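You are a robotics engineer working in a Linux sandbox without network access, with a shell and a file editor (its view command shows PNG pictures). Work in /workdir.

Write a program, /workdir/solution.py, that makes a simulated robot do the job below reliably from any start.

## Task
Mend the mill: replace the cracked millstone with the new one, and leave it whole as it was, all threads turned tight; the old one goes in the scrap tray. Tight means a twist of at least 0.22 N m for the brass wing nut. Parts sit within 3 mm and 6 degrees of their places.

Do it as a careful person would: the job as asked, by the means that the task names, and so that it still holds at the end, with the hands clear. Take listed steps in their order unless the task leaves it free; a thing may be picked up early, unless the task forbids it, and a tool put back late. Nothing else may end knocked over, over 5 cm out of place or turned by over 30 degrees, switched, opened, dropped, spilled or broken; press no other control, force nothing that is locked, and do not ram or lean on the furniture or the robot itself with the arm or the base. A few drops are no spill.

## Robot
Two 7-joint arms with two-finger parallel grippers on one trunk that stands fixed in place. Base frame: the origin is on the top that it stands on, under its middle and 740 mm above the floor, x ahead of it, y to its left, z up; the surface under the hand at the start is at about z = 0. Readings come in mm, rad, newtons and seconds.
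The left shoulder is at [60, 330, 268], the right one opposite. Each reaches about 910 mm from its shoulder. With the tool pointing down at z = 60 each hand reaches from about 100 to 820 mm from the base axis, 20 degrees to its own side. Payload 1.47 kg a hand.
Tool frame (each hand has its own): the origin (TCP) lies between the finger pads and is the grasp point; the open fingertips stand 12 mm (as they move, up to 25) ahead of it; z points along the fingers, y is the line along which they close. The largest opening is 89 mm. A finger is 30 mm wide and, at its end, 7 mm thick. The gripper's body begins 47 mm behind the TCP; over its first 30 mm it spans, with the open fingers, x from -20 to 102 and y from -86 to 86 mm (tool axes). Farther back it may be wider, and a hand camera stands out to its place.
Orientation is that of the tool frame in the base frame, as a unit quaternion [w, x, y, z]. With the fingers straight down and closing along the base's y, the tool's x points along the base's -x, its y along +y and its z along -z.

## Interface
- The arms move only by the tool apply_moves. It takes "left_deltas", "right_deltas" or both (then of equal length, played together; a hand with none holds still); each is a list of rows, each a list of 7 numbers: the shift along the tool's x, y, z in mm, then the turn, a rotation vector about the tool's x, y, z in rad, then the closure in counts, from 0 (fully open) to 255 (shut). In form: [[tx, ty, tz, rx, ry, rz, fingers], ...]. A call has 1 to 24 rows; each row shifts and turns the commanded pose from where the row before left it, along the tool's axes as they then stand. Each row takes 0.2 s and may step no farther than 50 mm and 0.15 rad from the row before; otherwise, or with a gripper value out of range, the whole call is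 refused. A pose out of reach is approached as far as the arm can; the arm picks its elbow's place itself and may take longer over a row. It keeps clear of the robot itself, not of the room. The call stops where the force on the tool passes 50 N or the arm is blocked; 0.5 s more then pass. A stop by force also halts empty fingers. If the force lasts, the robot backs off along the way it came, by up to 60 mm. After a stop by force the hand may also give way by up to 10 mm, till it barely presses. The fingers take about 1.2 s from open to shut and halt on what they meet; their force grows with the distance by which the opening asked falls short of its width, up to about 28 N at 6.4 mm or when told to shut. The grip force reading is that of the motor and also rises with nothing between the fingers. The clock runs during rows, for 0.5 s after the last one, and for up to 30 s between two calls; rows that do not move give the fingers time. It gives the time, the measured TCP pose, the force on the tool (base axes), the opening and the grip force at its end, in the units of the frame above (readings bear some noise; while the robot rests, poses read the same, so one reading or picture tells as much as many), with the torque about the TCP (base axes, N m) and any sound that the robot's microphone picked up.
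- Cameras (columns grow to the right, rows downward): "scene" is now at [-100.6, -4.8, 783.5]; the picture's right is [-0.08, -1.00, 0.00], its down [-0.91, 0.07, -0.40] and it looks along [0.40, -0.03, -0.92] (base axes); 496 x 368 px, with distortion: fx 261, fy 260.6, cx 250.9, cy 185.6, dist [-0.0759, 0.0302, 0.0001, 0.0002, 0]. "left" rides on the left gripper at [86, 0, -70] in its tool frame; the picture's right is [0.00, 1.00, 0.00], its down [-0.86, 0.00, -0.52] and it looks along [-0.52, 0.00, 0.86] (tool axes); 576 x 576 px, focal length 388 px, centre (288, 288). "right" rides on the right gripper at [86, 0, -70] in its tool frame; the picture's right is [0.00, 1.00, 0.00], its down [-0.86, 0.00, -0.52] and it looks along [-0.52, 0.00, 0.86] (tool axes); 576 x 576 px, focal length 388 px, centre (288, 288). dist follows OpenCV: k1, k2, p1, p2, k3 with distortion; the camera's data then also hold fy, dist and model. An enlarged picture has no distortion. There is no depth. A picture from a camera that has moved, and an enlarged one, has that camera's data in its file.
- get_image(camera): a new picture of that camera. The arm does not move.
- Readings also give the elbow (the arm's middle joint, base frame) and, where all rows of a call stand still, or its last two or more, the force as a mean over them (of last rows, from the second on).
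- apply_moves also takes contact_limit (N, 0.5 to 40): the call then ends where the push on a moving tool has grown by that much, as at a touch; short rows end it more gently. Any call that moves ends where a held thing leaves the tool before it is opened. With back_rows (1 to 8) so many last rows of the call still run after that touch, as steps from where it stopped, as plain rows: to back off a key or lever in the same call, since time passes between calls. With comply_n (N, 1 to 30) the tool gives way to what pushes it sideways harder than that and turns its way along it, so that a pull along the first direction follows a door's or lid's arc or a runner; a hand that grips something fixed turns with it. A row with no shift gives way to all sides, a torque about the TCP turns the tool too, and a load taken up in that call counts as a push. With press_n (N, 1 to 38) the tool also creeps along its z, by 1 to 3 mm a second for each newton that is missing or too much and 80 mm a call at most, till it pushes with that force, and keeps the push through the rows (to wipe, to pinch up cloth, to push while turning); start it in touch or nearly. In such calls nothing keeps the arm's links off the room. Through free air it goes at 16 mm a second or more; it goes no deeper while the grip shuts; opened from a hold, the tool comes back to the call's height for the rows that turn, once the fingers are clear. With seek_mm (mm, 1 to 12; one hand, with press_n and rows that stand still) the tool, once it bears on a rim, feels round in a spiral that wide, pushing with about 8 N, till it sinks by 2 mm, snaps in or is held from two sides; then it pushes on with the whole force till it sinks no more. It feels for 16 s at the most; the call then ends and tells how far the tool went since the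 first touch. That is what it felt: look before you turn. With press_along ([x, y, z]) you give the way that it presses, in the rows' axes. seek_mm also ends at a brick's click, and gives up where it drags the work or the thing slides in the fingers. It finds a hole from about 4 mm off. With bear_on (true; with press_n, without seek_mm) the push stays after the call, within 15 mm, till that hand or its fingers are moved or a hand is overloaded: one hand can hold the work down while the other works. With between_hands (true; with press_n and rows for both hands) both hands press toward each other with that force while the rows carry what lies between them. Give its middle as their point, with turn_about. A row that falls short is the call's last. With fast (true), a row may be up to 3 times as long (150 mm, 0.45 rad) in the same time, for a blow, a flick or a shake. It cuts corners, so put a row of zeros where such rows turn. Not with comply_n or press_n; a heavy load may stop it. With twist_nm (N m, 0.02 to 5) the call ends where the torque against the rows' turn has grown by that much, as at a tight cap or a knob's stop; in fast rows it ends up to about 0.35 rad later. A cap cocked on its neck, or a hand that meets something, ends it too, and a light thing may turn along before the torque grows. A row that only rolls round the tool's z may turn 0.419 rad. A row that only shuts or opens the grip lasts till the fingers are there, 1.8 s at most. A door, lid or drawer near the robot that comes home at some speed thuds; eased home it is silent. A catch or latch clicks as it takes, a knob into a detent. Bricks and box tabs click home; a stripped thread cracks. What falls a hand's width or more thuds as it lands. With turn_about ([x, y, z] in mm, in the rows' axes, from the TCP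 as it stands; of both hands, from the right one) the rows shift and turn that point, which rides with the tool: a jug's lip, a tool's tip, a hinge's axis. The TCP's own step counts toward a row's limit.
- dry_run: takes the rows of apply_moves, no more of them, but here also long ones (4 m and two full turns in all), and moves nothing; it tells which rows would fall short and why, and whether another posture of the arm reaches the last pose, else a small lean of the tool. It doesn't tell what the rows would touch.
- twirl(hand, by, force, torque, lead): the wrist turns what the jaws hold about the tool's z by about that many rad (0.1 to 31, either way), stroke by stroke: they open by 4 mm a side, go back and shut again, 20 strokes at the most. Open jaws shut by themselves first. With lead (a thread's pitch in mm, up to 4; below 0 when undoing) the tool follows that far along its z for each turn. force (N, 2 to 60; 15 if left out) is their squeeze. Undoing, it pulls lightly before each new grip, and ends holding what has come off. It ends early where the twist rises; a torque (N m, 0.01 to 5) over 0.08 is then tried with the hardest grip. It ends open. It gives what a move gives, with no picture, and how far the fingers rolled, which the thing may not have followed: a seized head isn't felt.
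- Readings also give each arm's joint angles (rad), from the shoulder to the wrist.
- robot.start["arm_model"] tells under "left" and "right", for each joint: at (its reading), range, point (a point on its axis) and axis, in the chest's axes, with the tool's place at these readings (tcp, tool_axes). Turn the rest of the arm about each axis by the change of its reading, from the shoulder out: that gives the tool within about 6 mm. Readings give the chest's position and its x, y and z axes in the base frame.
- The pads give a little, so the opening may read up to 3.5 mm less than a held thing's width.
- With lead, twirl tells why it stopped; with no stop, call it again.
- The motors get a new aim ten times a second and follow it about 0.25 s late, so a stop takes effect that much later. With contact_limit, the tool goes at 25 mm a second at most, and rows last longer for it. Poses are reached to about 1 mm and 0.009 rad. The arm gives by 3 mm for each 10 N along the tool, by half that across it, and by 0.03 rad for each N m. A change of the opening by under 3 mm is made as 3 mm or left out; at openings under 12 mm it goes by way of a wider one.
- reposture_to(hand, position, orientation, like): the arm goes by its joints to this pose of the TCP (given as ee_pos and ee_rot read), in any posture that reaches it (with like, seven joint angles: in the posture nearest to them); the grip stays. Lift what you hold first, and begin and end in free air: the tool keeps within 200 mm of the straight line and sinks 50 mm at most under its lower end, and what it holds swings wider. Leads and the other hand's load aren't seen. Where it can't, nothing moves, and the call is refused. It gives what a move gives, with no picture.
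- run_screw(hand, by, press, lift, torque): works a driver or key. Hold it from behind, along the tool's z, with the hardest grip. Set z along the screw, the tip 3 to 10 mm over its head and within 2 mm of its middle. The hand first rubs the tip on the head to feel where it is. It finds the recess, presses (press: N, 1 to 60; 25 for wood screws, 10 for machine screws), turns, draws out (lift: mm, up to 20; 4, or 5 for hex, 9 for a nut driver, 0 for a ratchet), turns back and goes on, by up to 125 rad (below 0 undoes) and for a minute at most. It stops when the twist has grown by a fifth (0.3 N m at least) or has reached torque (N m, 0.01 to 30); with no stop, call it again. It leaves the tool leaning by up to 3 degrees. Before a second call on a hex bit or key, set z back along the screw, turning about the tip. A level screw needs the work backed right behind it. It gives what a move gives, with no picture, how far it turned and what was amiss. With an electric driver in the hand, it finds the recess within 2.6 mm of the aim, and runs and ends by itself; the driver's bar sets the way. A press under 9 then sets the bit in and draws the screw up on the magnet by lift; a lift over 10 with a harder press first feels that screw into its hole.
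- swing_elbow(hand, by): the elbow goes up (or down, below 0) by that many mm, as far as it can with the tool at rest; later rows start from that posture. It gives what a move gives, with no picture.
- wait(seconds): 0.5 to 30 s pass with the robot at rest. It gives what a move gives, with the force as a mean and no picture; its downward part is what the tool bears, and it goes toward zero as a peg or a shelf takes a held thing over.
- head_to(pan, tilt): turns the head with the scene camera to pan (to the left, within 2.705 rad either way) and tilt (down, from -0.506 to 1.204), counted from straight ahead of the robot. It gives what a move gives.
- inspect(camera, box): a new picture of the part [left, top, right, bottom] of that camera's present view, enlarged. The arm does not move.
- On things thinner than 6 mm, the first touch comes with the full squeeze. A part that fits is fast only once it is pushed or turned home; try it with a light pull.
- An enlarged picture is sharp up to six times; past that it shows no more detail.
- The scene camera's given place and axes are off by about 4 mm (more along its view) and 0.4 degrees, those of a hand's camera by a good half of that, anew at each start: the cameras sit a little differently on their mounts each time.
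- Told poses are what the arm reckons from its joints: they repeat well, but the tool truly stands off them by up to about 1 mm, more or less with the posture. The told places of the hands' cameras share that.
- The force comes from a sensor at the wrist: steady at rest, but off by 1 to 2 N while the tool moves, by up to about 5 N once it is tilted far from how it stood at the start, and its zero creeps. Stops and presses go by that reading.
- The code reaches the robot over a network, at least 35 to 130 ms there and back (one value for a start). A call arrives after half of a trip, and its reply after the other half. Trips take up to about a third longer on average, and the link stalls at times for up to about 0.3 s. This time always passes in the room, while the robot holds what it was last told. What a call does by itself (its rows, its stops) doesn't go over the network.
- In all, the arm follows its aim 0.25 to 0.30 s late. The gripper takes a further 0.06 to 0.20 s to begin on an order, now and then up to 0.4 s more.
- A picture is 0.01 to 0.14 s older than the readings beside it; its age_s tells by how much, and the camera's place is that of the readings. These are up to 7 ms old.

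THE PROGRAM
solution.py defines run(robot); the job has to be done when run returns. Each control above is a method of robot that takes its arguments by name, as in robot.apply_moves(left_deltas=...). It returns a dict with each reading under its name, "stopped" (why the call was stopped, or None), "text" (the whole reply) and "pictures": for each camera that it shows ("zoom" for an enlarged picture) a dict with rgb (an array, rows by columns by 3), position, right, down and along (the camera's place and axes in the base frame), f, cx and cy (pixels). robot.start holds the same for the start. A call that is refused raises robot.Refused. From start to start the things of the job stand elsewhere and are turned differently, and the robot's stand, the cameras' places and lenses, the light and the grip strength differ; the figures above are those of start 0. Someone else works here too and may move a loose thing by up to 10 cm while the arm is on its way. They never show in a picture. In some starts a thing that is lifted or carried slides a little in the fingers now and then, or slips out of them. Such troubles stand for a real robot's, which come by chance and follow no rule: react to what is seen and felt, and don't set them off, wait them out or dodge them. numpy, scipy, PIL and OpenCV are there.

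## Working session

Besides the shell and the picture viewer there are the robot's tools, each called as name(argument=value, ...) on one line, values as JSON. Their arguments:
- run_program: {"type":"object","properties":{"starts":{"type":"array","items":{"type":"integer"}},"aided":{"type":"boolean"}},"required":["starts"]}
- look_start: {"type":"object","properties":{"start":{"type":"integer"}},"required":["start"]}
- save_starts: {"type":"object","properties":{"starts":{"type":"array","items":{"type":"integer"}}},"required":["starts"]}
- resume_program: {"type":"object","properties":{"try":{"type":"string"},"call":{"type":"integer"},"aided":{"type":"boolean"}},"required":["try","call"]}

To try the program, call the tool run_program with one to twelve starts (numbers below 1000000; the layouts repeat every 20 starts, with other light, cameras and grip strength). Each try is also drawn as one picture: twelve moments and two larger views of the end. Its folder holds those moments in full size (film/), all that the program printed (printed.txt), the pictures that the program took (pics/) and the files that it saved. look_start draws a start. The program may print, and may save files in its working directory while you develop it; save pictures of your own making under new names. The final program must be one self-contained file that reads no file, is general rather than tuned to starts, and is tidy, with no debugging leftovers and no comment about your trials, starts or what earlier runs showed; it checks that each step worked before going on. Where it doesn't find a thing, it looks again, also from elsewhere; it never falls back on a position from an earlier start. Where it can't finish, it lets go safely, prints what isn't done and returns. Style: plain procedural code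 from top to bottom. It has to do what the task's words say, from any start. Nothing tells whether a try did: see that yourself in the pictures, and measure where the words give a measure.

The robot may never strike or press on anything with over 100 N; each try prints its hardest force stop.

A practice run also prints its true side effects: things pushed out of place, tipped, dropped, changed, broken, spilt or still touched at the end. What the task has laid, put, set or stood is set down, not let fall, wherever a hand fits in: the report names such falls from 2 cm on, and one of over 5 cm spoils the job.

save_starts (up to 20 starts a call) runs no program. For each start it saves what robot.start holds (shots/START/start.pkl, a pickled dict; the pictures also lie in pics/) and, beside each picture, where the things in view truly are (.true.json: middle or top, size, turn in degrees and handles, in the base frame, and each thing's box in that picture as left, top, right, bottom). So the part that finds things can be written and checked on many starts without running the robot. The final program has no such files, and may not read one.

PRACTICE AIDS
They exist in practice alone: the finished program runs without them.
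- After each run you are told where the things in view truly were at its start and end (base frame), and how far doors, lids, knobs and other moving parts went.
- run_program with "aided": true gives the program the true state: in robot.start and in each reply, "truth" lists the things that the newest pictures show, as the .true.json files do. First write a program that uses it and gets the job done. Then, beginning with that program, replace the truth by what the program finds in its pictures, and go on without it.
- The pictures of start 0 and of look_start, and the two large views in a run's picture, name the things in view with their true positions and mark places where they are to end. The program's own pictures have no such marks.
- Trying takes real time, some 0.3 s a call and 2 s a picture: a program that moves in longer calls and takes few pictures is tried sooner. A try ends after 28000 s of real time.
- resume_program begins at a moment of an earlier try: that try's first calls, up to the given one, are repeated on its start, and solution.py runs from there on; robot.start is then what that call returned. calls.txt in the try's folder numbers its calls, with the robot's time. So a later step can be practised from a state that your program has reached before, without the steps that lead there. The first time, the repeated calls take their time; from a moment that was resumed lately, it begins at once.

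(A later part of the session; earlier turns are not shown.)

View /workdir/runs/026_start18/film.png

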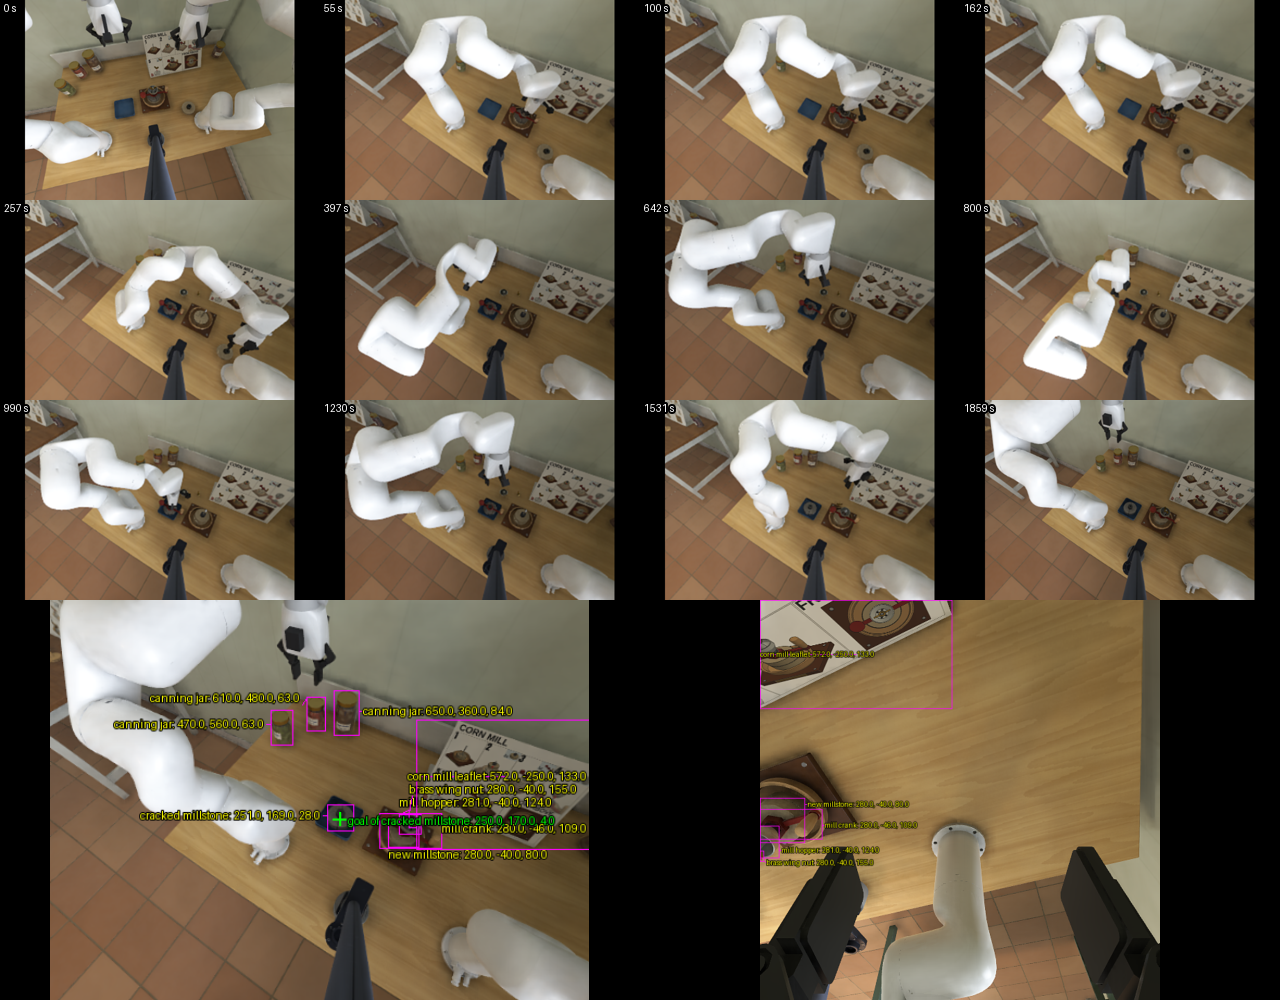

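```bash
cd /workdir; grep -v "text:" runs/026_start18/log.txt | cut -c1-190 | sed -n '/LETGO hopper/,/LETGO old/p' | head -40; echo ......; grep -v "   at \|text:\|feel" runs/026_start18/log.txt | cut -c1-190 | sed -n '/TAKEN crank/,$p' | head -120
```

```text
  223 #128 LETGO hopper
  223 #129    best [280.8 -40.6 120. ] yaw -240 wrist_at -1 lean 0 tilt 180 (28, 50)
  227 #130    at [ 0.7  0.6 -0.5] tool (281.5 -40.0 197.7) yaw -240.1 wr -4 w 49.6 F [0.2, 0.6, -0.3] Tz -0.02 j [ 0.5 -0.1  0.5  2.2  0.1  1. ]
  227 #131    conv old stone 1 (280.3 -40.4 56.4) yaw 0.3 tilt 0.7 a 0.68 k 0.72 True err [ 0.3 -0.7  0.4] true yaw 0 tilt 0
  229 #132    at [-0.3 -0.8  0.1] tool (280.2 -42.5 165.5) yaw -239.6 wr -1 w 49.6 F [0.3, 0.3, -0.2] Tz -0.02 j [ 0.5 -0.   0.5  2.3  0.   0.9]
  232 #133    feel [280.4 -41.2 120.4] 7  tool (280.7 -40.3 120.6) yaw -239.6 wr 2 w 49.6 F [0.2, 0.4, -0.2] Tz -0.02 j [ 0.5  0.   0.5  2.3 -0.   0.8]
  232 #134    conv old stone 1 (280.3 -40.6 56.1) yaw -0.2 tilt 0.2 a 0.77 k 0.82 True err [ 0.4 -0.7  0.1] true yaw 0 tilt 0
  232 #135    feel [280.4 -40.9 120.1] 7  tool (280.3 -41.3 120.0) yaw -240.1 wr 1 w 49.6 F [0.0, 0.3, 0.0] Tz -0.01 j [ 0.5  0.   0.5  2.3 -0.   0.8]
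  234 #136    closed old stone tool (280.2 -41.4 120.0) yaw -240.1 wr 1 w 28.0 F [-0.2, 0.3, 0.3] Tz -0.02 j [ 0.5  0.   0.5  2.3 -0.   0.8]
  237 #137    at [0.3 0.1 0.5] tool (280.5 -41.3 234.4) yaw -240.1 wr -4 w 28.0 F [0.1, 0.4, -6.6] Tz -0.02 j [ 0.5 -0.1  0.5  2.2  0.1  1.1]
  237 #137 TAKEN old stone left
  237 #138    best [250.7 168.5  67.9] yaw -240 wrist_at -20 lean 0 tilt 180 
  242 #139    at [ 0.4 -0.  -1. ] tool (251.1 168.5 107.9) yaw -240.1 wr -28 w 28.0 F [0.0, 0.6, -6.6] Tz -0.02 j [ 0.5 -0.6  0.3  2.9  0.2  0.8]
  242 #140    conv old stone 1 (250.9 169.0 43.9) yaw -0.0 tilt 0.2 a 0.76 k 0.90 True err [ 0.9 -0.9 -0.1] true yaw 0 tilt 0
  242 #140    conv crank 1 (251.2 168.1 60.7) yaw -1.7 tilt 3.3 a 0.40 k 0.25 True err [ 2.5 -0.4 -7.2] true yaw 0 tilt 0
  242 #140    load old stone [-0.3  0.  64. ] 0.5 -60.1
  242 #140    load crank [ 0.6  0.2 47.2] 3.4 -58.4
  242 #140    conv tray 1 (250.5 169.3 0.0) yaw 0.3 tilt 0.0 a 0.54 k 0.63 True err [ 0.5 -0.7 -0. ] true yaw 0 tilt 0
  244 #141    at [0.2 0.2 0.9] tool (250.8 169.3 94.3) yaw -240.1 wr -29 w 28.0 F [-0.1, 0.4, -6.5] Tz -0.02 j [ 0.5 -0.6  0.2  3.   0.2  0.7]
  247 #142    feel [250.6 169.1  60.4] 5 hit tool (250.3 169.3 68.0) yaw -240.1 wr -28 w 28.0 F [0.1, 0.5, -6.4] Tz -0.01 j [ 0.5 -0.5  0.3  3.   0.2  0.6]
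  250 #144    at [-0.8  0.   0.3] tool (250.8 169.1 138.0) yaw -240.1 wr -28 w 55.7 F [0.1, 0.4, -0.5] Tz -0.02 j [ 0.5 -0.7  0.2  2.9  0.2  0.9]
  250 #145    conv old stone 1 (251.0 168.7 4.0) yaw 0.6 tilt 0.0 a 0.61 k 0.77 True err [ 1.  -1.3 -0. ] true yaw 0 tilt 0
  250 #145    conv crank 1 (249.1 170.6 20.8) yaw -0.6 tilt 0.0 a 0.37 k 0.69 True err [-0.9  1.3 -7.2] true yaw 0 tilt 0
  250 #145 LETGO old stone
 1493 #764 LETGO hopper
 1493 #765    best [469.8  38.8  27. ] yaw -149 wrist_at 66 lean 0 tilt 180 (16.7, 40)
 1498 #766    at [-0.5 -0.3 -0.6] tool (469.3 38.5 260.7) yaw -149.1 wr 71 w 40.8 F [0.3, 0.9, 0.1] Tz -0.01 j [-0.2  0.1  0.9  1.8 -0.1  1.2]
 1498 #767    conv nut 1 (470.3 39.0 0.0) yaw 120.9 tilt 0.0 a 0.53 k 0.48 True err [ 0.3 -1.  -0.5] true yaw 121 tilt 0
 1501 #768    at [ 0.   0.4 -0.1] tool (470.3 39.4 71.9) yaw -149.1 wr 83 w 40.8 F [0.2, 1.0, 0.2] Tz -0.01 j [-0.1  0.4  0.7  2.1 -0.4  0.8]
 1503 #769    feel [470.3  39.   27. ] 7  tool (470.5 38.9 27.7) yaw -149.1 wr 87 w 40.8 F [0.2, 0.8, 0.3] Tz -0.01 j [-0.   0.5  0.6  2.1 -0.5  0.7]
 1503 #770    conv nut 1 (469.8 39.2 0.0) yaw 121.7 tilt 0.0 a 0.66 k 0.87 True err [-0.2 -0.8 -0.5] true yaw 121 tilt 0
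 1504 #771    feel [469.8  39.2  27. ] 7  tool (469.9 40.0 26.8) yaw -148.2 wr 87 w 40.8 F [0.2, 0.7, 0.0] Tz -0.02 j [-0.   0.5  0.6  2.1 -0.5  0.7]
 1506 #772    closed nut tool (469.8 40.0 26.8) yaw -148.2 wr 87 w 16.8 F [0.4, 0.7, 0.1] Tz -0.02 j [-0.   0.5  0.6  2.1 -0.5  0.7]
 1508 #773    at [-0.5 -0.6 -0.1] tool (469.3 39.4 56.7) yaw -148.1 wr 85 w 16.8 F [0.1, 0.6, -0.2] Tz -0.02 j [-0.1  0.5  0.7  2.1 -0.5  0.7]
 1508 #773 TAKEN nut left
 1508 #774    best [281.5 -40.7 200.8] yaw -270 wrist_at -30 lean -0 tilt 180 
 1508 #775       STOP stopped in row 17 (left hand): the held thing left the tool; the commanded pose is now the measured one
 1512 #775    !! follow Mishap the nut slipped out of the fingers tool (372.7 -0.8 234.8) yaw -210.5 wr 13 w 0.0 F [0.5, 0.9, -0.1] Tz -0.01 j [-0.1 -0.1  0.9  2.1  0.1  1.1]
 1515 #777 RECOVER
 1519 #779    at [-0.1 -0.   0.3] tool (469.2 38.6 330.3) yaw 54.5 wr -87 w 49.6 F [0.2, 0.7, 0.0] Tz -0.02 j [-0.1  0.1  0.8  1.7 -0.1  1.4]
......
 1442 #731 TAKEN crank left
 1442 #732    best [283.5 -38.3 137.7] yaw 60 wrist_at -61 lean 20 tilt 160 
 1446 #734    mill (280.5 -40.2 0.0) yaw 0.2 tilt 0.0
 1446 #734    conv crank 1 (282.6 -41.9 174.8) yaw 0.1 tilt 0.4 a 0.70 k 0.00 True err [ 0.5 -0.1 -0.1] true yaw 0 tilt 0
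 1446 #734    load crank [-6.  -1.6 26.8] 20.3 -118.5
 1457 #742    conv crank 1 (280.5 -39.8 79.0) yaw -1.3 tilt 0.3 a 0.58 k 0.68 True err [ 0.2  0.9 -1. ] true yaw -1 tilt 0
 1457 #742 LETGO crank
 1463 #744    unwound? tool (339.8 330.2 420.0) yaw -180.1 wr -8 w 69.6 F [0.2, 0.7, 0.3] Tz -0.01 j [-0.3 -0.6  0.2  2.   0.1  1.7]
 1463 #745    best [410.7 140.   41. ] yaw -198 wrist_at 11 lean 0 tilt 180 (54, 78)
 1469 #747    conv hopper 1 (410.8 140.3 0.0) yaw 0.3 tilt 0.0 a 0.65 k 0.93 True err [ 0.8 -0.7 -0. ] true yaw 0 tilt 0
 1473 #750    conv hopper 1 (410.3 140.3 0.0) yaw 0.3 tilt 0.0 a 0.73 k 0.89 True err [ 0.3 -0.7  0. ] true yaw 0 tilt 0
 1476 #752    closed hopper tool (410.8 139.8 41.0) yaw -197.4 wr 19 w 53.1 F [0.2, 0.6, 0.4] Tz -0.01 j [-0.1  0.2  0.6  2.5 -0.2  0.5]
 1478 #753 TAKEN hopper left
 1478 #754    best [281.1 -40.8 175. ] yaw -197 wrist_at 42 lean -0 tilt 180 
 1482 #756    mill (280.9 -40.3 0.0) yaw 0.2 tilt 0.0
 1482 #756    conv hopper 1 (280.1 -41.8 173.1) yaw -0.1 tilt 0.2 a 0.70 k 0.89 True err [ 0.1 -0.8  0.1] true yaw 1 tilt 0
 1482 #756    load hopper [-0.7  0.4 40.9] 0.4 -17.3
 1493 #764    conv hopper 1 (281.6 -41.0 104.4) yaw -0.3 tilt 0.3 a 0.70 k 0.98 True err [ 0.5 -1.   0.4] true yaw 1 tilt 0
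 1493 #764 LETGO hopper
 1493 #765    best [469.8  38.8  27. ] yaw -149 wrist_at 66 lean 0 tilt 180 (16.7, 40)
 1498 #767    conv nut 1 (470.3 39.0 0.0) yaw 120.9 tilt 0.0 a 0.53 k 0.48 True err [ 0.3 -1.  -0.5] true yaw 121 tilt 0
 1503 #770    conv nut 1 (469.8 39.2 0.0) yaw 121.7 tilt 0.0 a 0.66 k 0.87 True err [-0.2 -0.8 -0.5] true yaw 121 tilt 0
 1506 #772    closed nut tool (469.8 40.0 26.8) yaw -148.2 wr 87 w 16.8 F [0.4, 0.7, 0.1] Tz -0.02 j [-0.   0.5  0.6  2.1 -0.5  0.7]
 1508 #773 TAKEN nut left
 1508 #774    best [281.5 -40.7 200.8] yaw -270 wrist_at -30 lean -0 tilt 180 
 1508 #775       STOP stopped in row 17 (left hand): the held thing left the tool; the commanded pose is now the measured one
 1512 #775    !! follow Mishap the nut slipped out of the fingers tool (372.7 -0.8 234.8) yaw -210.5 wr 13 w 0.0 F [0.5, 0.9, -0.1] Tz -0.01 j [-0.1 -0.1  0.9  2.1  0.1  1.1]
 1515 #777 RECOVER
 1531 #789    tumble nut 3 [389.5   0.1   5. ] (390.2 1.5 1.4) yaw 25.3 tilt 1.1 b 0.58 err [ 1.  -0.6  0.9] true yaw 25 tilt 0
 1531 #789 EXAMINE nut [389.   -0.4   8.2] True (389.9 1.4 1.3) yaw -154.7 tilt 0.0 err [ 0.9 -0.6  0.8] true yaw 25 tilt 0
 1531 #789    best NONE
 1531 #790    best [390.3   1.6  37.3] yaw 25 wrist_at -110 lean 24 tilt 156 (40, 54)
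 1544 #793    conv nut 1 (390.9 2.1 1.3) yaw 24.6 tilt 0.0 a 0.54 k 0.74 True err [1.9 0.1 0.8] true yaw 25 tilt 0
 1549 #796    conv nut 1 (390.0 1.6 1.3) yaw 24.8 tilt 0.0 a 0.68 k 0.85 True err [ 1.  -0.4  0.8] true yaw 25 tilt 0
 1552 #798    closed nut tool (391.2 1.7 38.9) yaw 24.5 wr -131 w 41.9 F [-0.3, 2.7, 5.3] Tz 0.03 j [0.3 0.5 0.4 2.1 0.3 0.9]
 1554 #799 TAKEN nut left
 1554 #800    best [470.9  40.8  37.6] yaw 60 wrist_at -85 lean 24 tilt 156 
 1554 #801       STOP stopped in row 6 (left hand): the held thing left the tool; the commanded pose is now the measured one
 1561 #801    !! follow Mishap the nut slipped out of the fingers tool (389.1 1.8 190.0) yaw 24.7 wr -126 w 1.3 F [-0.5, 0.5, 0.1] Tz 0.02 j [0.2 0.2 0.4 2.  0.3 1.2]
 1565 #803 RECOVER
 1579 #815    tumble nut 3 [446.2  56.6  10. ] (448.6 63.3 8.6) yaw 21.3 tilt 88.8 b 0.52 err [ 0.8 -0.9 -0.2] true yaw 54 tilt 90
 1579 #815 EXAMINE nut [445.7  58.9   8.2] True (448.6 63.3 8.6) yaw -158.7 tilt 88.8 err [ 0.8 -0.9 -0.2] true yaw 54 tilt 90
 1579 #815    best NONE
 1579 #816    best [439.6  50.7  22.7] yaw 54 wrist_at -90 lean 0 tilt 179 (40, 54)
 1591 #819    conv nut 1 (448.4 63.8 8.5) yaw -158.7 tilt 88.9 a 0.48 k 0.80 True err [ 0.8 -0.6 -0.2] true yaw 54 tilt 90
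 1596 #822    conv nut 1 (448.5 63.8 8.8) yaw -146.8 tilt 88.9 a 0.66 k 0.93 True err [ 0.8 -0.6 -0. ] true yaw 54 tilt 90
 1599 #824    closed nut tool (439.9 51.0 24.1) yaw 54.3 wr -81 w 41.9 F [-0.3, 1.0, 2.8] Tz -0.01 j [ 0.3  0.4  0.3  2.2 -0.2  0.6]
 1600 #825 TAKEN nut left
 1600 #826    best [477.9  72.8  24.6] yaw 60 wrist_at -89 lean 65 tilt 115 
 1610 #828    conv nut 1 (475.7 67.6 255.5) yaw -120.8 tilt 26.5 a 0.77 k 0.84 True err [ 1.4  0.  -2.2] true yaw 60 tilt 26
 1610 #828    load nut [-18.7  -0.8  15.5] 91.4 152.5
 1619 #833    conv nut 1 (478.3 56.3 0.0) yaw 49.0 tilt 0.0 a 0.06 k 0.00 False err [  1.3 -12.7  -0.5] true yaw 56 tilt 0
 1619 #833    conv nut 1 None  False 
 1619 #833 LETGO nut
 1623 #835 RECOVER
 1638 #847    tumble nut 3 [478.9  67.3   5. ] (477.7 67.7 0.8) yaw 56.8 tilt 0.5 b 0.62 err [ 0.8 -1.2  0.3] true yaw 56 tilt 0
 1638 #847 EXAMINE nut [478.4  66.8   8.2] True (477.8 67.8 0.9) yaw -123.2 tilt 0.0 err [ 0.8 -1.2  0.4] true yaw 56 tilt 0
 1638 #848    best [477.8  67.8  27.9] yaw -213 wrist_at -1 lean 0 tilt 180 (16.7, 40)
 1646 #850    conv nut 1 (477.8 67.5 0.9) yaw 56.2 tilt 0.0 a 0.52 k 0.61 True err [ 0.8 -1.5  0.4] true yaw 56 tilt 0
 1652 #853    conv nut 1 (477.4 67.4 0.9) yaw 56.0 tilt 0.0 a 0.65 k 0.84 True err [ 0.4 -1.6  0.4] true yaw 56 tilt 0
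 1654 #855    closed nut tool (476.9 67.2 27.7) yaw -214.0 wr 6 w 16.8 F [0.3, 0.6, 0.3] Tz -0.02 j [ 0.3  0.4  0.3  2.2 -0.2  0.6]
 1656 #856 TAKEN nut left
 1656 #857    best [281.3 -40.6 200.8] yaw -89 wrist_at 150 lean 0 tilt 180 
 1663 #860    mill (280.8 -40.3 0.0) yaw 0.2 tilt 0.0
 1663 #860    conv nut 1 (282.2 -44.1 173.1) yaw 0.8 tilt 0.9 a 0.66 k 0.88 True err [ 0.4 -1.1 -0.4] true yaw 181 tilt 0
 1663 #860    load nut [-3.2  0.4 27.5] 1.4 89.6
 1690 #869    conv nut 1 (280.1 -41.2 151.0) yaw -3.4 tilt 0.2 a 0.54 k 0.57 True err [ 0.1 -1.2 -0.5] true yaw 178 tilt 0
 1690 #869 LETGO nut
 1690 #870    best [280.2 -41.2 178. ] yaw 87 wrist_at -34 lean 0 tilt 180 (16.7, 40)
 1698 #873    conv nut 1 (280.8 -40.7 151.5) yaw -2.6 tilt 0.5 a 0.62 k 0.41 True err [ 0.9 -0.7  0. ] true yaw 178 tilt 0
 1702 #876    conv nut 1 (280.3 -39.9 151.5) yaw -0.9 tilt 0.4 a 0.74 k 0.75 True err [ 0.4  0.1 -0. ] true yaw 178 tilt 0
 1704 #878    closed nut tool (280.2 -39.9 179.2) yaw 89.4 wr -33 w 16.8 F [-1.7, 0.8, 0.1] Tz -0.01 j [ 0.7 -0.1  0.4  2.3  0.   1. ]
 1713 #883    closed nut tool (280.4 -39.3 178.0) yaw -152.3 wr 85 w 16.8 F [-1.9, 3.8, 0.8] Tz -0.03 j [ 0.6 -0.1  0.5  2.3  0.   1. ]
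 1723 #888    closed nut tool (280.8 -39.0 177.6) yaw -152.5 wr 85 w 16.8 F [-2.2, 5.4, 2.4] Tz -0.02 j [ 0.5 -0.1  0.5  2.3  0.   1. ]
 1734 #893    closed nut tool (280.0 -39.3 176.7) yaw -152.1 wr 85 w 16.8 F [-0.7, 3.5, 0.5] Tz -0.01 j [ 0.5 -0.1  0.5  2.3  0.   0.9]
 1744 #898    closed nut tool (280.0 -39.3 175.8) yaw -152.8 wr 84 w 16.8 F [-1.2, 3.3, 0.8] Tz -0.02 j [ 0.5 -0.1  0.5  2.3  0.   0.9]
 1754 #903    closed nut tool (280.4 -39.2 175.0) yaw -152.0 wr 85 w 16.8 F [-1.3, 3.4, 0.6] Tz -0.02 j [ 0.5 -0.1  0.5  2.3  0.   0.9]
 1765 #908    closed nut tool (280.3 -39.1 174.7) yaw -152.0 wr 85 w 16.8 F [-1.6, 4.3, 0.7] Tz -0.02 j [ 0.5 -0.1  0.5  2.3  0.   0.9]
 1775 #913    closed nut tool (280.5 -38.8 174.2) yaw -152.5 wr 85 w 16.8 F [-1.3, 3.4, 0.7] Tz -0.03 j [ 0.5 -0.1  0.5  2.3  0.   0.9]
 1785 #918    closed nut tool (280.2 -39.4 173.7) yaw -151.5 wr 85 w 16.8 F [-1.3, 4.4, 1.5] Tz -0.03 j [ 0.5 -0.1  0.6  2.3  0.1  0.9]
 1796 #923    closed nut tool (280.0 -39.4 172.6) yaw -152.2 wr 85 w 16.8 F [-1.4, 3.8, 0.7] Tz -0.02 j [ 0.5 -0.1  0.6  2.3  0.   0.9]
 1806 #928    closed nut tool (280.0 -39.4 172.4) yaw -152.6 wr 85 w 16.8 F [-2.0, 5.1, 0.9] Tz -0.02 j [ 0.5 -0.1  0.6  2.3  0.   0.9]
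 1816 #933    closed nut tool (280.2 -39.3 170.8) yaw -151.8 wr 85 w 16.8 F [-1.3, 3.5, 0.5] Tz -0.02 j [ 0.5 -0.1  0.6  2.3  0.   0.9]
 1826 #938    closed nut tool (280.0 -39.2 170.3) yaw -152.5 wr 85 w 16.8 F [-1.2, 3.8, 0.8] Tz -0.02 j [ 0.5 -0.1  0.6  2.3  0.   0.9]
 1826 #939       STOP stopped in row 13 (left hand): the torque grew by the amount asked; the commanded pose is now the measured one
 1830 #939    roll -180 True tool (278.6 -40.4 170.1) yaw 33.5 wr -89 w 16.0 F [-0.6, 2.2, 0.0] Tz -0.30 j [ 0.6 -0.1  0.5  2.3  0.   0.9]
 1831 #940    roll -3 False tool (278.7 -40.3 170.1) yaw 31.4 wr -91 w 16.0 F [-0.3, 1.5, 0.1] Tz 0.03 j [ 0.6 -0.1  0.5  2.3  0.   0.9]
 1833 #942    roll -3 False tool (278.8 -40.3 170.1) yaw 29.2 wr -93 w 16.0 F [0.2, 0.7, 0.1] Tz 0.38 j [ 0.6 -0.1  0.5  2.3  0.   0.9]
 1835 #944    roll -3 False tool (278.9 -40.3 170.1) yaw 26.0 wr -96 w 16.0 F [-0.2, -0.3, 0.3] Tz 0.34 j [ 0.6 -0.1  0.5  2.3  0.   0.9]
 1836 #946    roll -3 False tool (278.9 -40.2 170.1) yaw 23.2 wr -99 w 16.3 F [-0.2, 0.3, 0.4] Tz 0.51 j [ 0.6 -0.1  0.5  2.3  0.   0.9]
 1838 #948    roll -3 False tool (279.0 -40.2 170.1) yaw 20.1 wr -102 w 16.3 F [-0.1, 0.2, 0.3] Tz 0.63 j [ 0.6 -0.1  0.5  2.3  0.   0.9]
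 1843 #952    conv nut 1 (280.6 -40.6 144.6) yaw -47.9 tilt 0.5 a 0.58 k 0.41 True err [ 0.5 -0.6  1.1] true yaw 132 tilt 0
 1850 #958    conv crank 2 (280.4 -40.7 79.9) yaw -1.2 tilt 0.4 a 0.48 k 0.61 True err [ 0.5  0.1 -0.1] true yaw -1 tilt 0
 1850 #958    conv hopper 2 (281.2 -41.0 104.0) yaw 0.5 tilt 0.2 a 0.58 k 0.66 True err [ 0.2 -0.9 -0. ] true yaw 1 tilt 0
 1850 #958    conv nut 2 (280.6 -40.5 144.2) yaw -47.8 tilt 0.8 a 0.57 k 0.40 True err [ 0.6 -0.6  0.7] true yaw 132 tilt 0
 1850 #958    conv new stone 2 (282.1 -39.9 55.6) yaw -61.7 tilt 2.2 a 0.57 k 0.81 True err [ 1.5 -0.6 -0.4] true yaw 119 tilt 0
 1854 #961    conv tray 1 (250.1 169.0 0.0) yaw 0.2 tilt 0.0 a 0.62 k 0.84 True err [ 0.1 -1.  -0. ] true yaw 0 tilt 0
 1854 #961    conv old stone 1 (251.2 168.3 4.0) yaw -0.3 tilt 0.0 a 0.64 k 0.93 True err [ 0.2 -0.7  0. ] true yaw 0 tilt 0
```

```bash
cd /workdir; grep -v "text:" runs/026_start11/log.txt | cut -c1-190 | sed -n '/TAKEN new stone/,/LETGO new/p' | head -60; echo; grep -v "   at \|text:\|feel" runs/026_start11/log.txt | cut -c1-190 | grep -A22 "slipped" | head -40
```

```text
  338 #184 TAKEN new stone left
  338 #185    best [280.  109.4 143.1] yaw -240 wrist_at -15 lean 0 tilt 180 
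  343 #186    at [ 0.  -0.   0.2] tool (280.0 109.4 230.5) yaw -239.8 wr 19 w 28.0 F [0.1, -0.1, -4.7] Tz 0.00 j [ 1.8 -0.9 -0.8  2.5 -0.6  1.4]
  343 #187    mill (280.3 108.7 0.0) yaw 0.1 tilt 0.0
  343 #187    conv new stone 1 (280.2 108.9 172.9) yaw -0.2 tilt 0.1 a 0.72 k 0.94 True err [ 0.2 -1.1 -0.1] true yaw 180 tilt 0
  343 #187    load new stone [ 0.3  0.3 57.6] 0.3 -59.6
  345 #188    at [-0.1  0.1  0.1] tool (280.1 109.3 227.7) yaw -239.8 wr 19 w 28.0 F [0.1, -0.2, -4.5] Tz -0.01 j [ 1.8 -0.9 -0.8  2.5 -0.6  1.4]
  346 #189    at [ 0.  -0.2 -0.3] tool (280.2 109.0 223.3) yaw -239.5 wr 19 w 28.0 F [-0.1, -0.2, -4.6] Tz -0.01 j [ 1.8 -0.9 -0.8  2.5 -0.6  1.4]
  347 #190    at [0.1 0.1 0.4] tool (280.3 109.3 221.5) yaw -239.3 wr 19 w 28.0 F [0.2, 0.0, -4.5] Tz 0.00 j [ 1.8 -0.9 -0.8  2.5 -0.6  1.4]
  348 #191    feel [280.2 109.2 211.6] 4  tool (280.0 109.5 211.4) yaw -239.5 wr 20 w 28.0 F [0.2, -0.4, -4.5] Tz 0.00 j [ 1.8 -0.9 -0.9  2.5 -0.7  1.3]
  353 #192    feel [280.  109.5 116.5] 12 hit tool (280.8 108.7 122.2) yaw -239.5 wr 21 w 28.0 F [-0.1, -0.3, -2.9] Tz 0.01 j [ 1.9 -0.8 -1.1  2.7 -0.8  1. ]
  353 #193       STOP stopped in row 2 (left hand): it sank and bears again, or is held from two sides; the commanded pose is now the measured one
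  364 #194    feel [279.7 109.  116.5] 12 hit tool (279.7 109.1 121.9) yaw -240.4 wr 20 w 28.0 F [0.5, 0.1, -3.0] Tz 0.00 j [ 1.9 -0.7 -1.1  2.7 -0.8  1. ]
  382 #196    feel [280.4 109.4 116.5] 12 hit tool (280.4 109.5 121.3) yaw -241.7 wr 15 w 28.0 F [0.9, -6.5, -3.8] Tz 0.02 j [ 1.8 -0.7 -1.   2.7 -0.7  1. ]
  382 #197       STOP stopped in row 2 (left hand): it sank and bears again, or is held from two sides; the commanded pose is now the measured one
  395 #198    at [ 0.  -0.5  1.3] tool (279.9 108.5 230.9) yaw -241.5 wr 13 w 28.0 F [-0.2, 0.0, -4.9] Tz -0.02 j [ 1.8 -0.8 -0.8  2.5 -0.6  1.3]
  395 #198 RECOVER
  395 #199    best [279.8 108.8 143.6] yaw -180 wrist_at 46 lean 0 tilt 180 
  399 #200    at [ 0.5 -0.4 -0.3] tool (280.3 108.4 230.5) yaw -179.7 wr 67 w 28.0 F [-0.1, -0.6, -4.7] Tz -0.01 j [ 1.5 -0.7 -0.6  2.5 -0.4  1.2]
  399 #201    mill (280.2 108.8 0.0) yaw 0.1 tilt 0.0
  399 #201    conv new stone 1 (279.9 108.0 164.5) yaw 60.9 tilt 0.4 a 0.71 k 0.94 True err [-0.2 -1.1 -0.5] true yaw 240 tilt 0
  399 #201    load new stone [-0.6  0.7 66. ] 0.1 -60.5
  400 #202    at [-0.1 -0.   0.1] tool (280.8 109.4 236.1) yaw -180.2 wr 66 w 28.0 F [-0.2, -0.5, -5.0] Tz 0.00 j [ 1.5 -0.7 -0.6  2.5 -0.4  1.3]
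  401 #203    at [-0.   0.3 -0.4] tool (280.9 109.7 231.6) yaw -180.7 wr 65 w 28.0 F [-0.1, -0.6, -4.6] Tz 0.00 j [ 1.5 -0.7 -0.6  2.5 -0.4  1.2]
  402 #204    at [-0.1  0.4 -0.2] tool (280.8 109.8 229.3) yaw -180.6 wr 65 w 28.0 F [-0.4, -0.5, -4.5] Tz 0.00 j [ 1.5 -0.7 -0.6  2.5 -0.4  1.2]
  404 #205    feel [280.9 109.4 220. ] 4  tool (280.3 108.5 220.4) yaw -180.2 wr 66 w 28.0 F [-0.3, -0.2, -4.5] Tz -0.01 j [ 1.5 -0.7 -0.6  2.5 -0.4  1.2]
  409 #206    feel [280.3 108.5 121. ] 12  tool (281.3 109.6 121.7) yaw -180.1 wr 65 w 28.0 F [0.2, 0.4, -0.9] Tz -0.01 j [ 1.5 -0.5 -0.8  2.7 -0.5  0.9]
  412 #208    at [-0.9 -0.2  0. ] tool (280.3 109.4 190.4) yaw -180.1 wr 66 w 55.6 F [-0.1, -0.4, -0.3] Tz -0.01 j [ 1.5 -0.6 -0.7  2.6 -0.4  1.1]
  412 #209    conv new stone 1 (280.2 108.6 55.0) yaw 60.6 tilt 0.2 a 0.76 k 0.87 True err [ 0.2 -1.3 -1. ] true yaw 240 tilt 0
  412 #209 LETGO new stone

  194 #106    !! follow Mishap the nut slipped out of the fingers tool (450.4 241.6 234.8) yaw -98.2 wr 69 w 0.0 F [0.2, -0.4, -0.1] Tz 0.01 j [-1.  -0.6  1.1  2.2  0.5  1.3]
  197 #108 RECOVER
  222 #122    tumble nut 3 [562.8 423.3   5. ] (562.5 423.5 0.3) yaw 149.0 tilt 0.8 b 0.69 err [ 0.4 -1.3 -0.2] true yaw 149 tilt 0
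  222 #122 EXAMINE nut [551.3 411.8   8.2] True (562.4 423.7 0.3) yaw 149.0 tilt 0.0 err [ 0.4 -1.3 -0.2] true yaw 149 tilt 0
  222 #123    best [562.4 423.7  27.3] yaw 59 wrist_at -132 lean 0 tilt 180 (16.7, 40)
  234 #126    conv nut 1 (562.4 423.8 0.3) yaw 149.4 tilt 0.0 a 0.65 k 0.85 True err [ 0.4 -1.2 -0.2] true yaw 149 tilt 0
  238 #129    conv nut 1 (562.0 423.1 0.3) yaw 149.3 tilt 0.0 a 0.71 k 0.83 True err [ 0.  -1.9 -0.2] true yaw 149 tilt 0
  241 #131    closed nut tool (562.3 423.6 28.1) yaw 59.3 wr -128 w 16.8 F [0.3, 0.0, -0.5] Tz -0.01 j [-0.3  0.5  0.1  2.1 -0.1  0.6]
  242 #132 TAKEN nut left
  242 #133    best [450.  240.5  27.8] yaw 90 wrist_at -77 lean 0 tilt 180 
  252 #135    conv nut 1 (449.5 240.4 206.0) yaw 175.4 tilt 0.9 a 0.72 k 0.72 True err [ 0.4 -1.5  0.5] true yaw 175 tilt 0
  252 #135    load nut [-0.2 -0.1 27.6] 0.6 94.8
  261 #140    conv nut 1 (450.5 240.9 0.0) yaw -7.4 tilt 0.0 a 0.65 k 0.74 True err [ 0.5 -1.1 -0.5] true yaw 172 tilt 0
  261 #140 LETGO nut
  261 #141    best [280.2 108.8 145. ] yaw -234 wrist_at -9 lean 0 tilt 180 (54, 78)
  266 #143    conv hopper 1 (280.5 108.6 103.8) yaw 0.2 tilt 0.3 a 0.78 k 0.98 True err [ 0.4 -1.3 -0.2] true yaw 0 tilt 0
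  270 #146    conv hopper 1 (279.7 109.3 103.3) yaw 0.3 tilt 0.1 a 0.81 k 0.92 True err [-0.3 -0.7 -0.7] true yaw 0 tilt 0
  274 #148    closed hopper tool (280.0 108.9 144.1) yaw -233.4 wr -27 w 53.2 F [0.3, -0.2, 0.2] Tz 0.01 j [ 0.1 -0.5  0.7  2.7  0.4  0.9]
  276 #149 TAKEN hopper left
  276 #150    best [390.2 339.7  40.8] yaw -234 wrist_at -55 lean 0 tilt 180 
  286 #152    conv hopper 1 (389.9 339.0 43.3) yaw -0.3 tilt 0.3 a 0.75 k 0.85 True err [ 0.  -1.  -0.7] true yaw 0 tilt 0
  286 #152    load hopper [-0.4  0.5 40.8] 0.4 -53.7
  293 #157    conv hopper 1 (391.1 340.5 0.0) yaw 5.8 tilt 0.0 a 0.78 k 0.98 True err [ 0.1 -1.5  0. ] true yaw 0 tilt 0
```

```bash
cd /workdir; for s in 9 1; do echo == $s; grep -v "   at \|text:" runs/026_start$s/log.txt | cut -c1-190 | grep -B3 -A28 "slipped" | head -48; done; echo == 8; grep "TAKEN\|LETGO\|CAL\|!!\|False\|NONE\|EXAM\|unwound" runs/026_start8/log.txt | grep -v roll| cut -c1-160
```

```text
== 9
  211 #122 TAKEN hopper left
  211 #123    best [449.6 199.8  41.9] yaw -234 wrist_at -36 lean -0 tilt 180 
  211 #124       STOP stopped in row 19 (left hand): the held thing left the tool; the commanded pose is now the measured one
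  220 #124    !! follow Mishap the hopper slipped out of the fingers tool (449.7 199.5 86.9) yaw -234.4 wr -35 w 35.6 F [-0.5, 0.2, -0.1] Tz -0.03 j [ 0.1  0.   0.2  2.4 -0.   0.7]
  224 #126 RECOVER
  242 #138    tumble hopper 3 [510.6 127.3  40. ] (517.3 102.5 37.2) yaw 31.5 tilt 109.6 b 0.63 err [ 0.7  0.1 -0.5] true yaw 268 tilt 110
  242 #138 EXAMINE hopper [525.6 136.1  17.5] True (517.3 102.5 37.2) yaw 18.2 tilt 109.6 err [ 0.7  0.1 -0.5] true yaw 268 tilt 110
  242 #138    best NONE
  242 #139    best [510.7 124.4  42.1] yaw -72 wrist_at 133 lean -24 tilt 155 (55, 78)
  253 #141    conv hopper 1 (517.3 102.6 36.5) yaw 18.1 tilt 110.0 a 0.65 k 0.79 True err [ 0.7  0.2 -1.3] true yaw 268 tilt 110
  258 #143    feel [510.7 124.5  41.2] 7  tool (510.2 123.7 42.3) yaw -71.6 wr 86 w 77.5 F [-0.3, 0.3, -0.3] Tz 0.00 j [ 0.4  0.3 -0.   2.2  0.9  0.5]
  258 #144    conv hopper 1 (517.0 103.3 37.2) yaw 17.9 tilt 109.8 a 0.76 k 0.16 True err [ 0.5  0.9 -0.5] true yaw 268 tilt 110
  259 #145    feel [510.5 125.2  42. ] 7  tool (510.8 126.3 41.3) yaw -72.1 wr 85 w 77.5 F [-0.5, 0.2, 0.1] Tz 0.01 j [ 0.4  0.3 -0.   2.2  0.9  0.6]
  261 #146    closed hopper tool (510.5 125.8 42.4) yaw -72.0 wr 86 w 55.6 F [-0.5, 0.4, 0.1] Tz -0.01 j [ 0.4  0.3 -0.   2.2  0.9  0.5]
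  263 #147 TAKEN hopper left
  263 #148    best [509.9 212.9  29.5] yaw 90 wrist_at -76 lean 65 tilt 115 
  276 #151    conv hopper 1 (512.3 210.1 243.4) yaw 180.0 tilt 19.6 a 0.77 k 0.98 True err [ 1.   2.4 -0.7] true yaw 131 tilt 19
  276 #151    load hopper [-22.4  -1.6  13.2] 84.3 90.7
  282 #153    feel [509.9 212.9  32.9] 3  tool (509.1 211.9 32.2) yaw 90.0 wr -156 w 55.6 F [-0.1, 0.3, -1.4] Tz 0.00 j [ 0.   0.6 -0.2  2.1  1.3  1.4]
  285 #156    conv hopper 1 (510.7 212.2 0.0) yaw 0.5 tilt 0.0 a 0.85 k 0.00 True err [1.7 2.2 0. ] true yaw 135 tilt 0
  285 #156 LETGO hopper
  289 #158 RECOVER
  289 #159    best [510.7 212.2  41. ] yaw -162 wrist_at 33 lean 0 tilt 180 (54, 78)
  298 #162    conv hopper 1 (510.6 210.2 0.0) yaw -1.1 tilt 0.0 a 0.76 k 0.93 True err [ 1.6  0.2 -0. ] true yaw 135 tilt 0
  302 #164    feel [510.6 210.2  41. ] 7  tool (510.1 209.9 41.4) yaw -161.1 wr 34 w 77.5 F [-0.7, 0.0, -0.1] Tz -0.02 j [ 0.3  0.3 -0.   2.3  0.   0.6]
  302 #165    conv hopper 1 (510.5 210.0 0.0) yaw 3.3 tilt 0.0 a 0.82 k 0.89 True err [ 1.5 -0.   0. ] true yaw 135 tilt 0
  303 #166    feel [510.5 210.   41. ] 7  tool (510.1 210.0 41.6) yaw -160.5 wr 34 w 77.5 F [-0.5, 0.2, 0.1] Tz -0.02 j [ 0.3  0.3 -0.   2.3  0.   0.6]
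  306 #167    closed hopper tool (510.1 210.0 41.6) yaw -160.5 wr 34 w 55.6 F [-0.5, 0.2, 0.3] Tz -0.01 j [ 0.3  0.3 -0.   2.3  0.   0.6]
  307 #168 TAKEN hopper left
  307 #169    best [449.6 200.   41.6] yaw -162 wrist_at 37 lean 0 tilt 180 
  314 #171    conv hopper 1 (449.7 200.6 44.9) yaw -179.8 tilt 0.4 a 0.78 k 0.85 True err [ 0.8  0.7 -0.1] true yaw 134 tilt 0
  314 #171    load hopper [ 0.2 -0.1 42.1] 0.2 -161.9
== 1
  330 #194    feel [470.8 200.6  41. ] 7  tool (470.6 201.2 41.0) yaw -197.6 wr 4 w 77.5 F [0.1, 0.1, 0.1] Tz 0.00 j [ 0.1  0.2  0.2  2.4 -0.1  0.5]
  332 #195    closed hopper tool (471.2 200.2 40.9) yaw -197.6 wr 4 w 53.2 F [0.2, 0.1, 0.1] Tz 0.00 j [ 0.1  0.2  0.2  2.4 -0.1  0.5]
  332 #196       STOP stopped in row 5 (left hand): the held thing left the tool; the commanded pose is now the measured one
  333 #196    !! follow Mishap the hopper slipped out of the fingers tool (470.3 200.5 70.5) yaw -197.6 wr 2 w 37.6 F [0.5, 0.6, -0.5] Tz 0.02 j [ 0.1  0.1  0.2  2.4 -0.1  0.6]
  333 #196    !! take Mishap the hopper slipped out of the fingers tool (470.3 200.5 70.5) yaw -197.6 wr 2 w 37.6 F [0.5, 0.6, -0.5] Tz 0.02 j [ 0.1  0.1  0.2  2.4 -0.1  0.6]
  333 #196    !! take Mishap the hopper slipped out of the fingers tool (470.3 200.5 70.5) yaw -197.6 wr 2 w 37.6 F [0.5, 0.6, -0.5] Tz 0.02 j [ 0.1  0.1  0.2  2.4 -0.1  0.6]
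  337 #198 RECOVER
  354 #210    tumble hopper 3 [468.3 204.3  35. ] (469.8 201.7 0.4) yaw 0.6 tilt 0.3 b 0.68 err [-0.1  0.7  0.4] true yaw 0 tilt 0
  354 #210 EXAMINE hopper [470.8 206.8  17.5] True (469.9 201.6 0.4) yaw 0.7 tilt 0.0 err [-0.1  0.6  0.4] true yaw 0 tilt 0
  354 #211    best [469.9 201.6  41.4] yaw -233 wrist_at -36 lean 0 tilt 180 (54, 78)
  363 #213    conv hopper 1 (470.0 201.4 0.4) yaw -0.7 tilt 0.0 a 0.70 k 0.98 True err [0.  0.4 0.4] true yaw 0 tilt 0
  368 #215    feel [470.  201.4  41.4] 7  tool (470.7 201.7 41.3) yaw -233.9 wr -34 w 77.2 F [0.2, 0.1, 0.0] Tz 0.00 j [ 0.2  0.2  0.1  2.4 -0.1  0.5]
  368 #216    conv hopper 1 (469.8 201.7 0.4) yaw 0.2 tilt 0.0 a 0.75 k 0.87 True err [-0.2  0.7  0.4] true yaw 0 tilt 0
  369 #217    feel [469.8 201.7  41.4] 7  tool (470.3 202.5 41.8) yaw -233.9 wr -35 w 77.2 F [-0.1, 0.2, 0.1] Tz 0.00 j [ 0.2  0.2  0.1  2.4 -0.   0.5]
  371 #218    closed hopper tool (469.6 202.3 41.7) yaw -233.9 wr -35 w 53.2 F [-0.3, 0.4, 0.1] Tz 0.00 j [ 0.2  0.2  0.1  2.4 -0.   0.5]
  372 #219 TAKEN hopper left
  372 #220    best [329.7  11.8 175.3] yaw -234 wrist_at -4 lean 0 tilt 180 
  377 #222    mill (329.8 11.3 0.0) yaw 0.4 tilt 0.0
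  377 #222    conv hopper 1 (330.5 11.4 172.3) yaw -0.2 tilt 0.2 a 0.65 k 0.93 True err [-0.6  1.4  0.3] true yaw 0 tilt 0
  377 #222    load hopper [ 0.6 -0.6 41.6] 0.2 -53.8
  382 #226    feel [329.1  11.4 195.6] 4  tool (329.1 11.4 195.8) yaw -233.2 wr -7 w 53.2 F [0.0, 0.0, -0.5] Tz 0.01 j [ 0.4 -0.1  0.4  2.3  0.1  1. ]
  385 #227    feel [329.1  11.4 144.6] 12  tool (329.4 10.7 145.5) yaw -233.2 wr -5 w 53.2 F [-0.4, 0.4, 2.2] Tz 0.00 j [ 0.4 -0.1  0.4  2.4  0.   0.8]
  388 #230    conv hopper 1 (330.6 10.7 104.3) yaw 1.2 tilt 0.3 a 0.71 k 0.98 True err [-0.5  0.7  0.3] true yaw 0 tilt 0
  388 #230 LETGO hopper
  388 #231    best [510.6  99.   27. ] yaw -148 wrist_at 59 lean 0 tilt 180 (16.7, 40)
  394 #233    conv nut 1 (510.7 98.9 0.0) yaw 121.7 tilt 0.0 a 0.63 k 0.72 True err [-0.3  0.9 -0.5] true yaw 122 tilt 0
  398 #235    feel [510.7  98.9  27. ] 7  tool (511.2 98.5 27.6) yaw -148.4 wr 64 w 40.8 F [-0.2, 0.1, 0.3] Tz 0.01 j [ 0.3  0.4  0.2  2.1 -0.1  0.6]
  398 #236    conv nut 1 (510.6 98.9 0.0) yaw 123.1 tilt 0.0 a 0.66 k 0.89 True err [-0.4  0.9 -0.5] true yaw 122 tilt 0
  399 #237    feel [510.6  98.9  27. ] 7  tool (510.9 99.7 26.8) yaw -146.8 wr 66 w 40.8 F [-0.1, -0.1, -0.2] Tz 0.01 j [ 0.3  0.4  0.2  2.1 -0.1  0.6]
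  401 #238    closed nut tool (510.9 99.7 26.8) yaw -146.8 wr 66 w 16.8 F [0.0, 0.4, 0.1] Tz 0.01 j [ 0.3  0.4  0.2  2.1 -0.1  0.6]
  402 #239 TAKEN nut left
  402 #240    best [330.3  10.6 200.8] yaw -268 wrist_at -39 lean 0 tilt 180 
  407 #242    mill (329.9 11.3 0.0) yaw 0.4 tilt 0.0
  407 #242    conv nut 1 (330.9 14.4 173.8) yaw 0.0 tilt 1.2 a 0.71 k 0.70 True err [-0.3  2.5 -0.7] true yaw 0 tilt 0
== 8
   41 #30 CAL left [-1.7 -0.9 -4.5] [-0.1  0.2 -0. ] (280.5 58.9 0.0) yaw 0.1 tilt 0.0 ['0.73', '0.64', '0.71', '0.69']
  179 #103 TAKEN nut left
  196 #111 LETGO nut
  213 #121 TAKEN hopper left
  232 #130 LETGO hopper
  248 #139 TAKEN old stone left
  260 #147 LETGO old stone
  276 #157 TAKEN new stone left
  295 #168 LETGO new stone
  295 #168    best NONE
  306 #174    best NONE
  314 #177    conv crank 1 (200.4 379.4 20.4) yaw -130.4 tilt 0.0 a 0.28 k 0.44 False err [-53.6 117.8  -7.6] true yaw 0 tilt 0
  314 #177    conv crank 1 (251.9 338.7 20.4) yaw 175.0 tilt 0.0 a 0.25 k 0.49 False err [ 2.4 79.  -7.6] true yaw 0 tilt 0
  332 #189 EXAMINE crank [252.2 346.5  18.8] True (250.2 269.1 28.7) yaw -0.3 tilt 0.0 err [ 0.2 -1.2  0.7] true yaw 0 tilt 0
  367 #199 TAKEN crank left
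  382 #210 LETGO crank
  393 #216    conv hopper 1 (413.9 366.5 0.0) yaw -0.1 tilt 0.0 a 0.14 k 0.00 False err [47.9 21.5  0. ] true yaw -1 tilt 0
  393 #216    conv hopper 1 (416.0 347.2 0.0) yaw -2.5 tilt 0.0 a 0.14 k 0.24 False err [50.   2.2  0. ] true yaw -1 tilt 0
  412 #229 EXAMINE hopper [361.1 342.3  17.5] True (365.8 344.2 -0.1) yaw -0.2 tilt 0.0 err [-0.2 -0.8 -0.1] true yaw -1 tilt 0
  428 #238 TAKEN hopper left
  445 #249 LETGO hopper
  460 #258 TAKEN nut left
  480 #271 LETGO nut
```

```bash
cd /workdir; for d in runs/026_* runs/024_*; do echo -n "$d: "; grep -B1 "   load " $d/log.txt | grep conv | sed -E 's/.*conv ([a-z ]+) 1 \(([-0-9.]+) ([-0-9.]+) ([-0-9.]+)\).*/\1(\2 \3 \4)/' | sed -E 's/\.[0-9]//g' | tr '\n' ' '; echo; done; echo; for d in runs/026_* runs/024_*; do grep -A3 "load old stone" $d/log.txt | grep "load crank" | cut -c1-80; done
```

```text
runs/026_start1: nut(509 99 45) hopper(470 200 38) crank(304 221 70) new stone(330 11 172) crank(331 12 172) hopper(330 11 172) nut(330 14 173) 
runs/026_start10: nut(470 199 53) hopper(411 300 44) crank(247 315 69) new stone(282 110 172) crank(281 112 172) hopper(280 112 172) nut(281 113 173) 
runs/026_start11: nut(449 240 206) hopper(389 339 43) crank(236 319 69) new stone(280 108 172) new stone(279 108 164) crank(282 108 171) hopper(280 107 173) nut(279 109 173) 
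runs/026_start12: nut(470 100 53) hopper(409 200 44) crank(247 224 69) new stone(282 11 172) crank(282 11 172) hopper(280 12 171) nut(281 12 174) 
runs/026_start15: nut(408 81 205) hopper(369 180 42) crank(208 166 68) new stone(230 -38 173) crank(231 -38 172) hopper(230 -38 172) nut(230 -37 173) 
runs/026_start18: nut(469 40 227) hopper(410 138 44) crank(251 168 60) new stone(281 -40 172) crank(282 -41 174) hopper(280 -41 173) nut(475 67 255) nut(282 -44 173) 
runs/026_start8: nut(409 239 177) hopper(408 380 44) crank(251 275 61) new stone(279 59 172) crank(282 58 177) hopper(281 57 195) nut(280 57 174) 
runs/026_start9: nut(508 99 43) hopper(512 210 243) hopper(449 200 44) crank(296 216 69) new stone(333 11 172) crank(332 10 162) hopper(333 11 173) nut(332 13 172) 
runs/024_start13: nut(509 39 53) hopper(449 140 44) crank(290 167 69) new stone(332 -36 171) crank(331 -37 171) hopper(331 -36 172) nut(331 -34 173) 
runs/024_start3: nut(509 140 55) hopper(471 239 44) crank(298 270 70) new stone(332 60 169) crank(332 59 171) hopper(332 59 174) nut(332 59 173) 
runs/024_start4: nut(508 139 175) hopper(468 241 44) old stone(307 264 44) new stone(328 58 174) crank(328 59 173) hopper(329 58 172) nut(329 56 173) 
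runs/024_start5: nut(508 -0 43) hopper(469 99 43) crank(307 114 69) new stone(326 -88 172) crank(329 -89 170) hopper(328 -89 171) nut(328 -90 173) 
runs/024_start6: nut(409 -0 53) hopper(370 100 45) crank(202 126 70) new stone(231 -89 173) crank(230 -87 170) hopper(229 -87 171) nut(230 -87 175) 
runs/024_start7: nut(509 98 43) hopper(449 199 44) crank(292 225 69) new stone(328 8 172) crank(329 8 172) hopper(330 7 173) nut(329 8 174) 

  247 #141    load crank [-0.2 -0.7 39.8] 0.1 -60.7
  250 #142    load crank [ 0.4 -1.2 38.6] 0.4 -60.0
  313 #169    load crank [ 0.3 -0.1 39.6] 0.2 -60.3
  262 #147    load crank [ 0.  -1.5 39.2] 0.5 -60.0
  244 #140    load crank [-0.2  0.2 39.4] 0.2 -61.1
  242 #140    load crank [ 0.6  0.2 47.2] 3.4 -58.4
  253 #142    load crank [ 1.2  0.6 47.5] 2.6 -58.6
  342 #188    load crank [-0.5 -1.3 39.3] 0.5 -60.3
  252 #142    load crank [-0.3 -1.6 39.9] 0.1 -60.7
  241 #141    load crank [ 0.3 -1.2 39.5] 0.1 -60.3
  238 #141    load crank [-0.8  0.5 38.9] 0.3 -60.1
  250 #142    load crank [-0.6 -1.  39.7] 0.4 -60.2
  238 #141    load crank [-0.4  0.7 39.9] 0.5 -60.2
```

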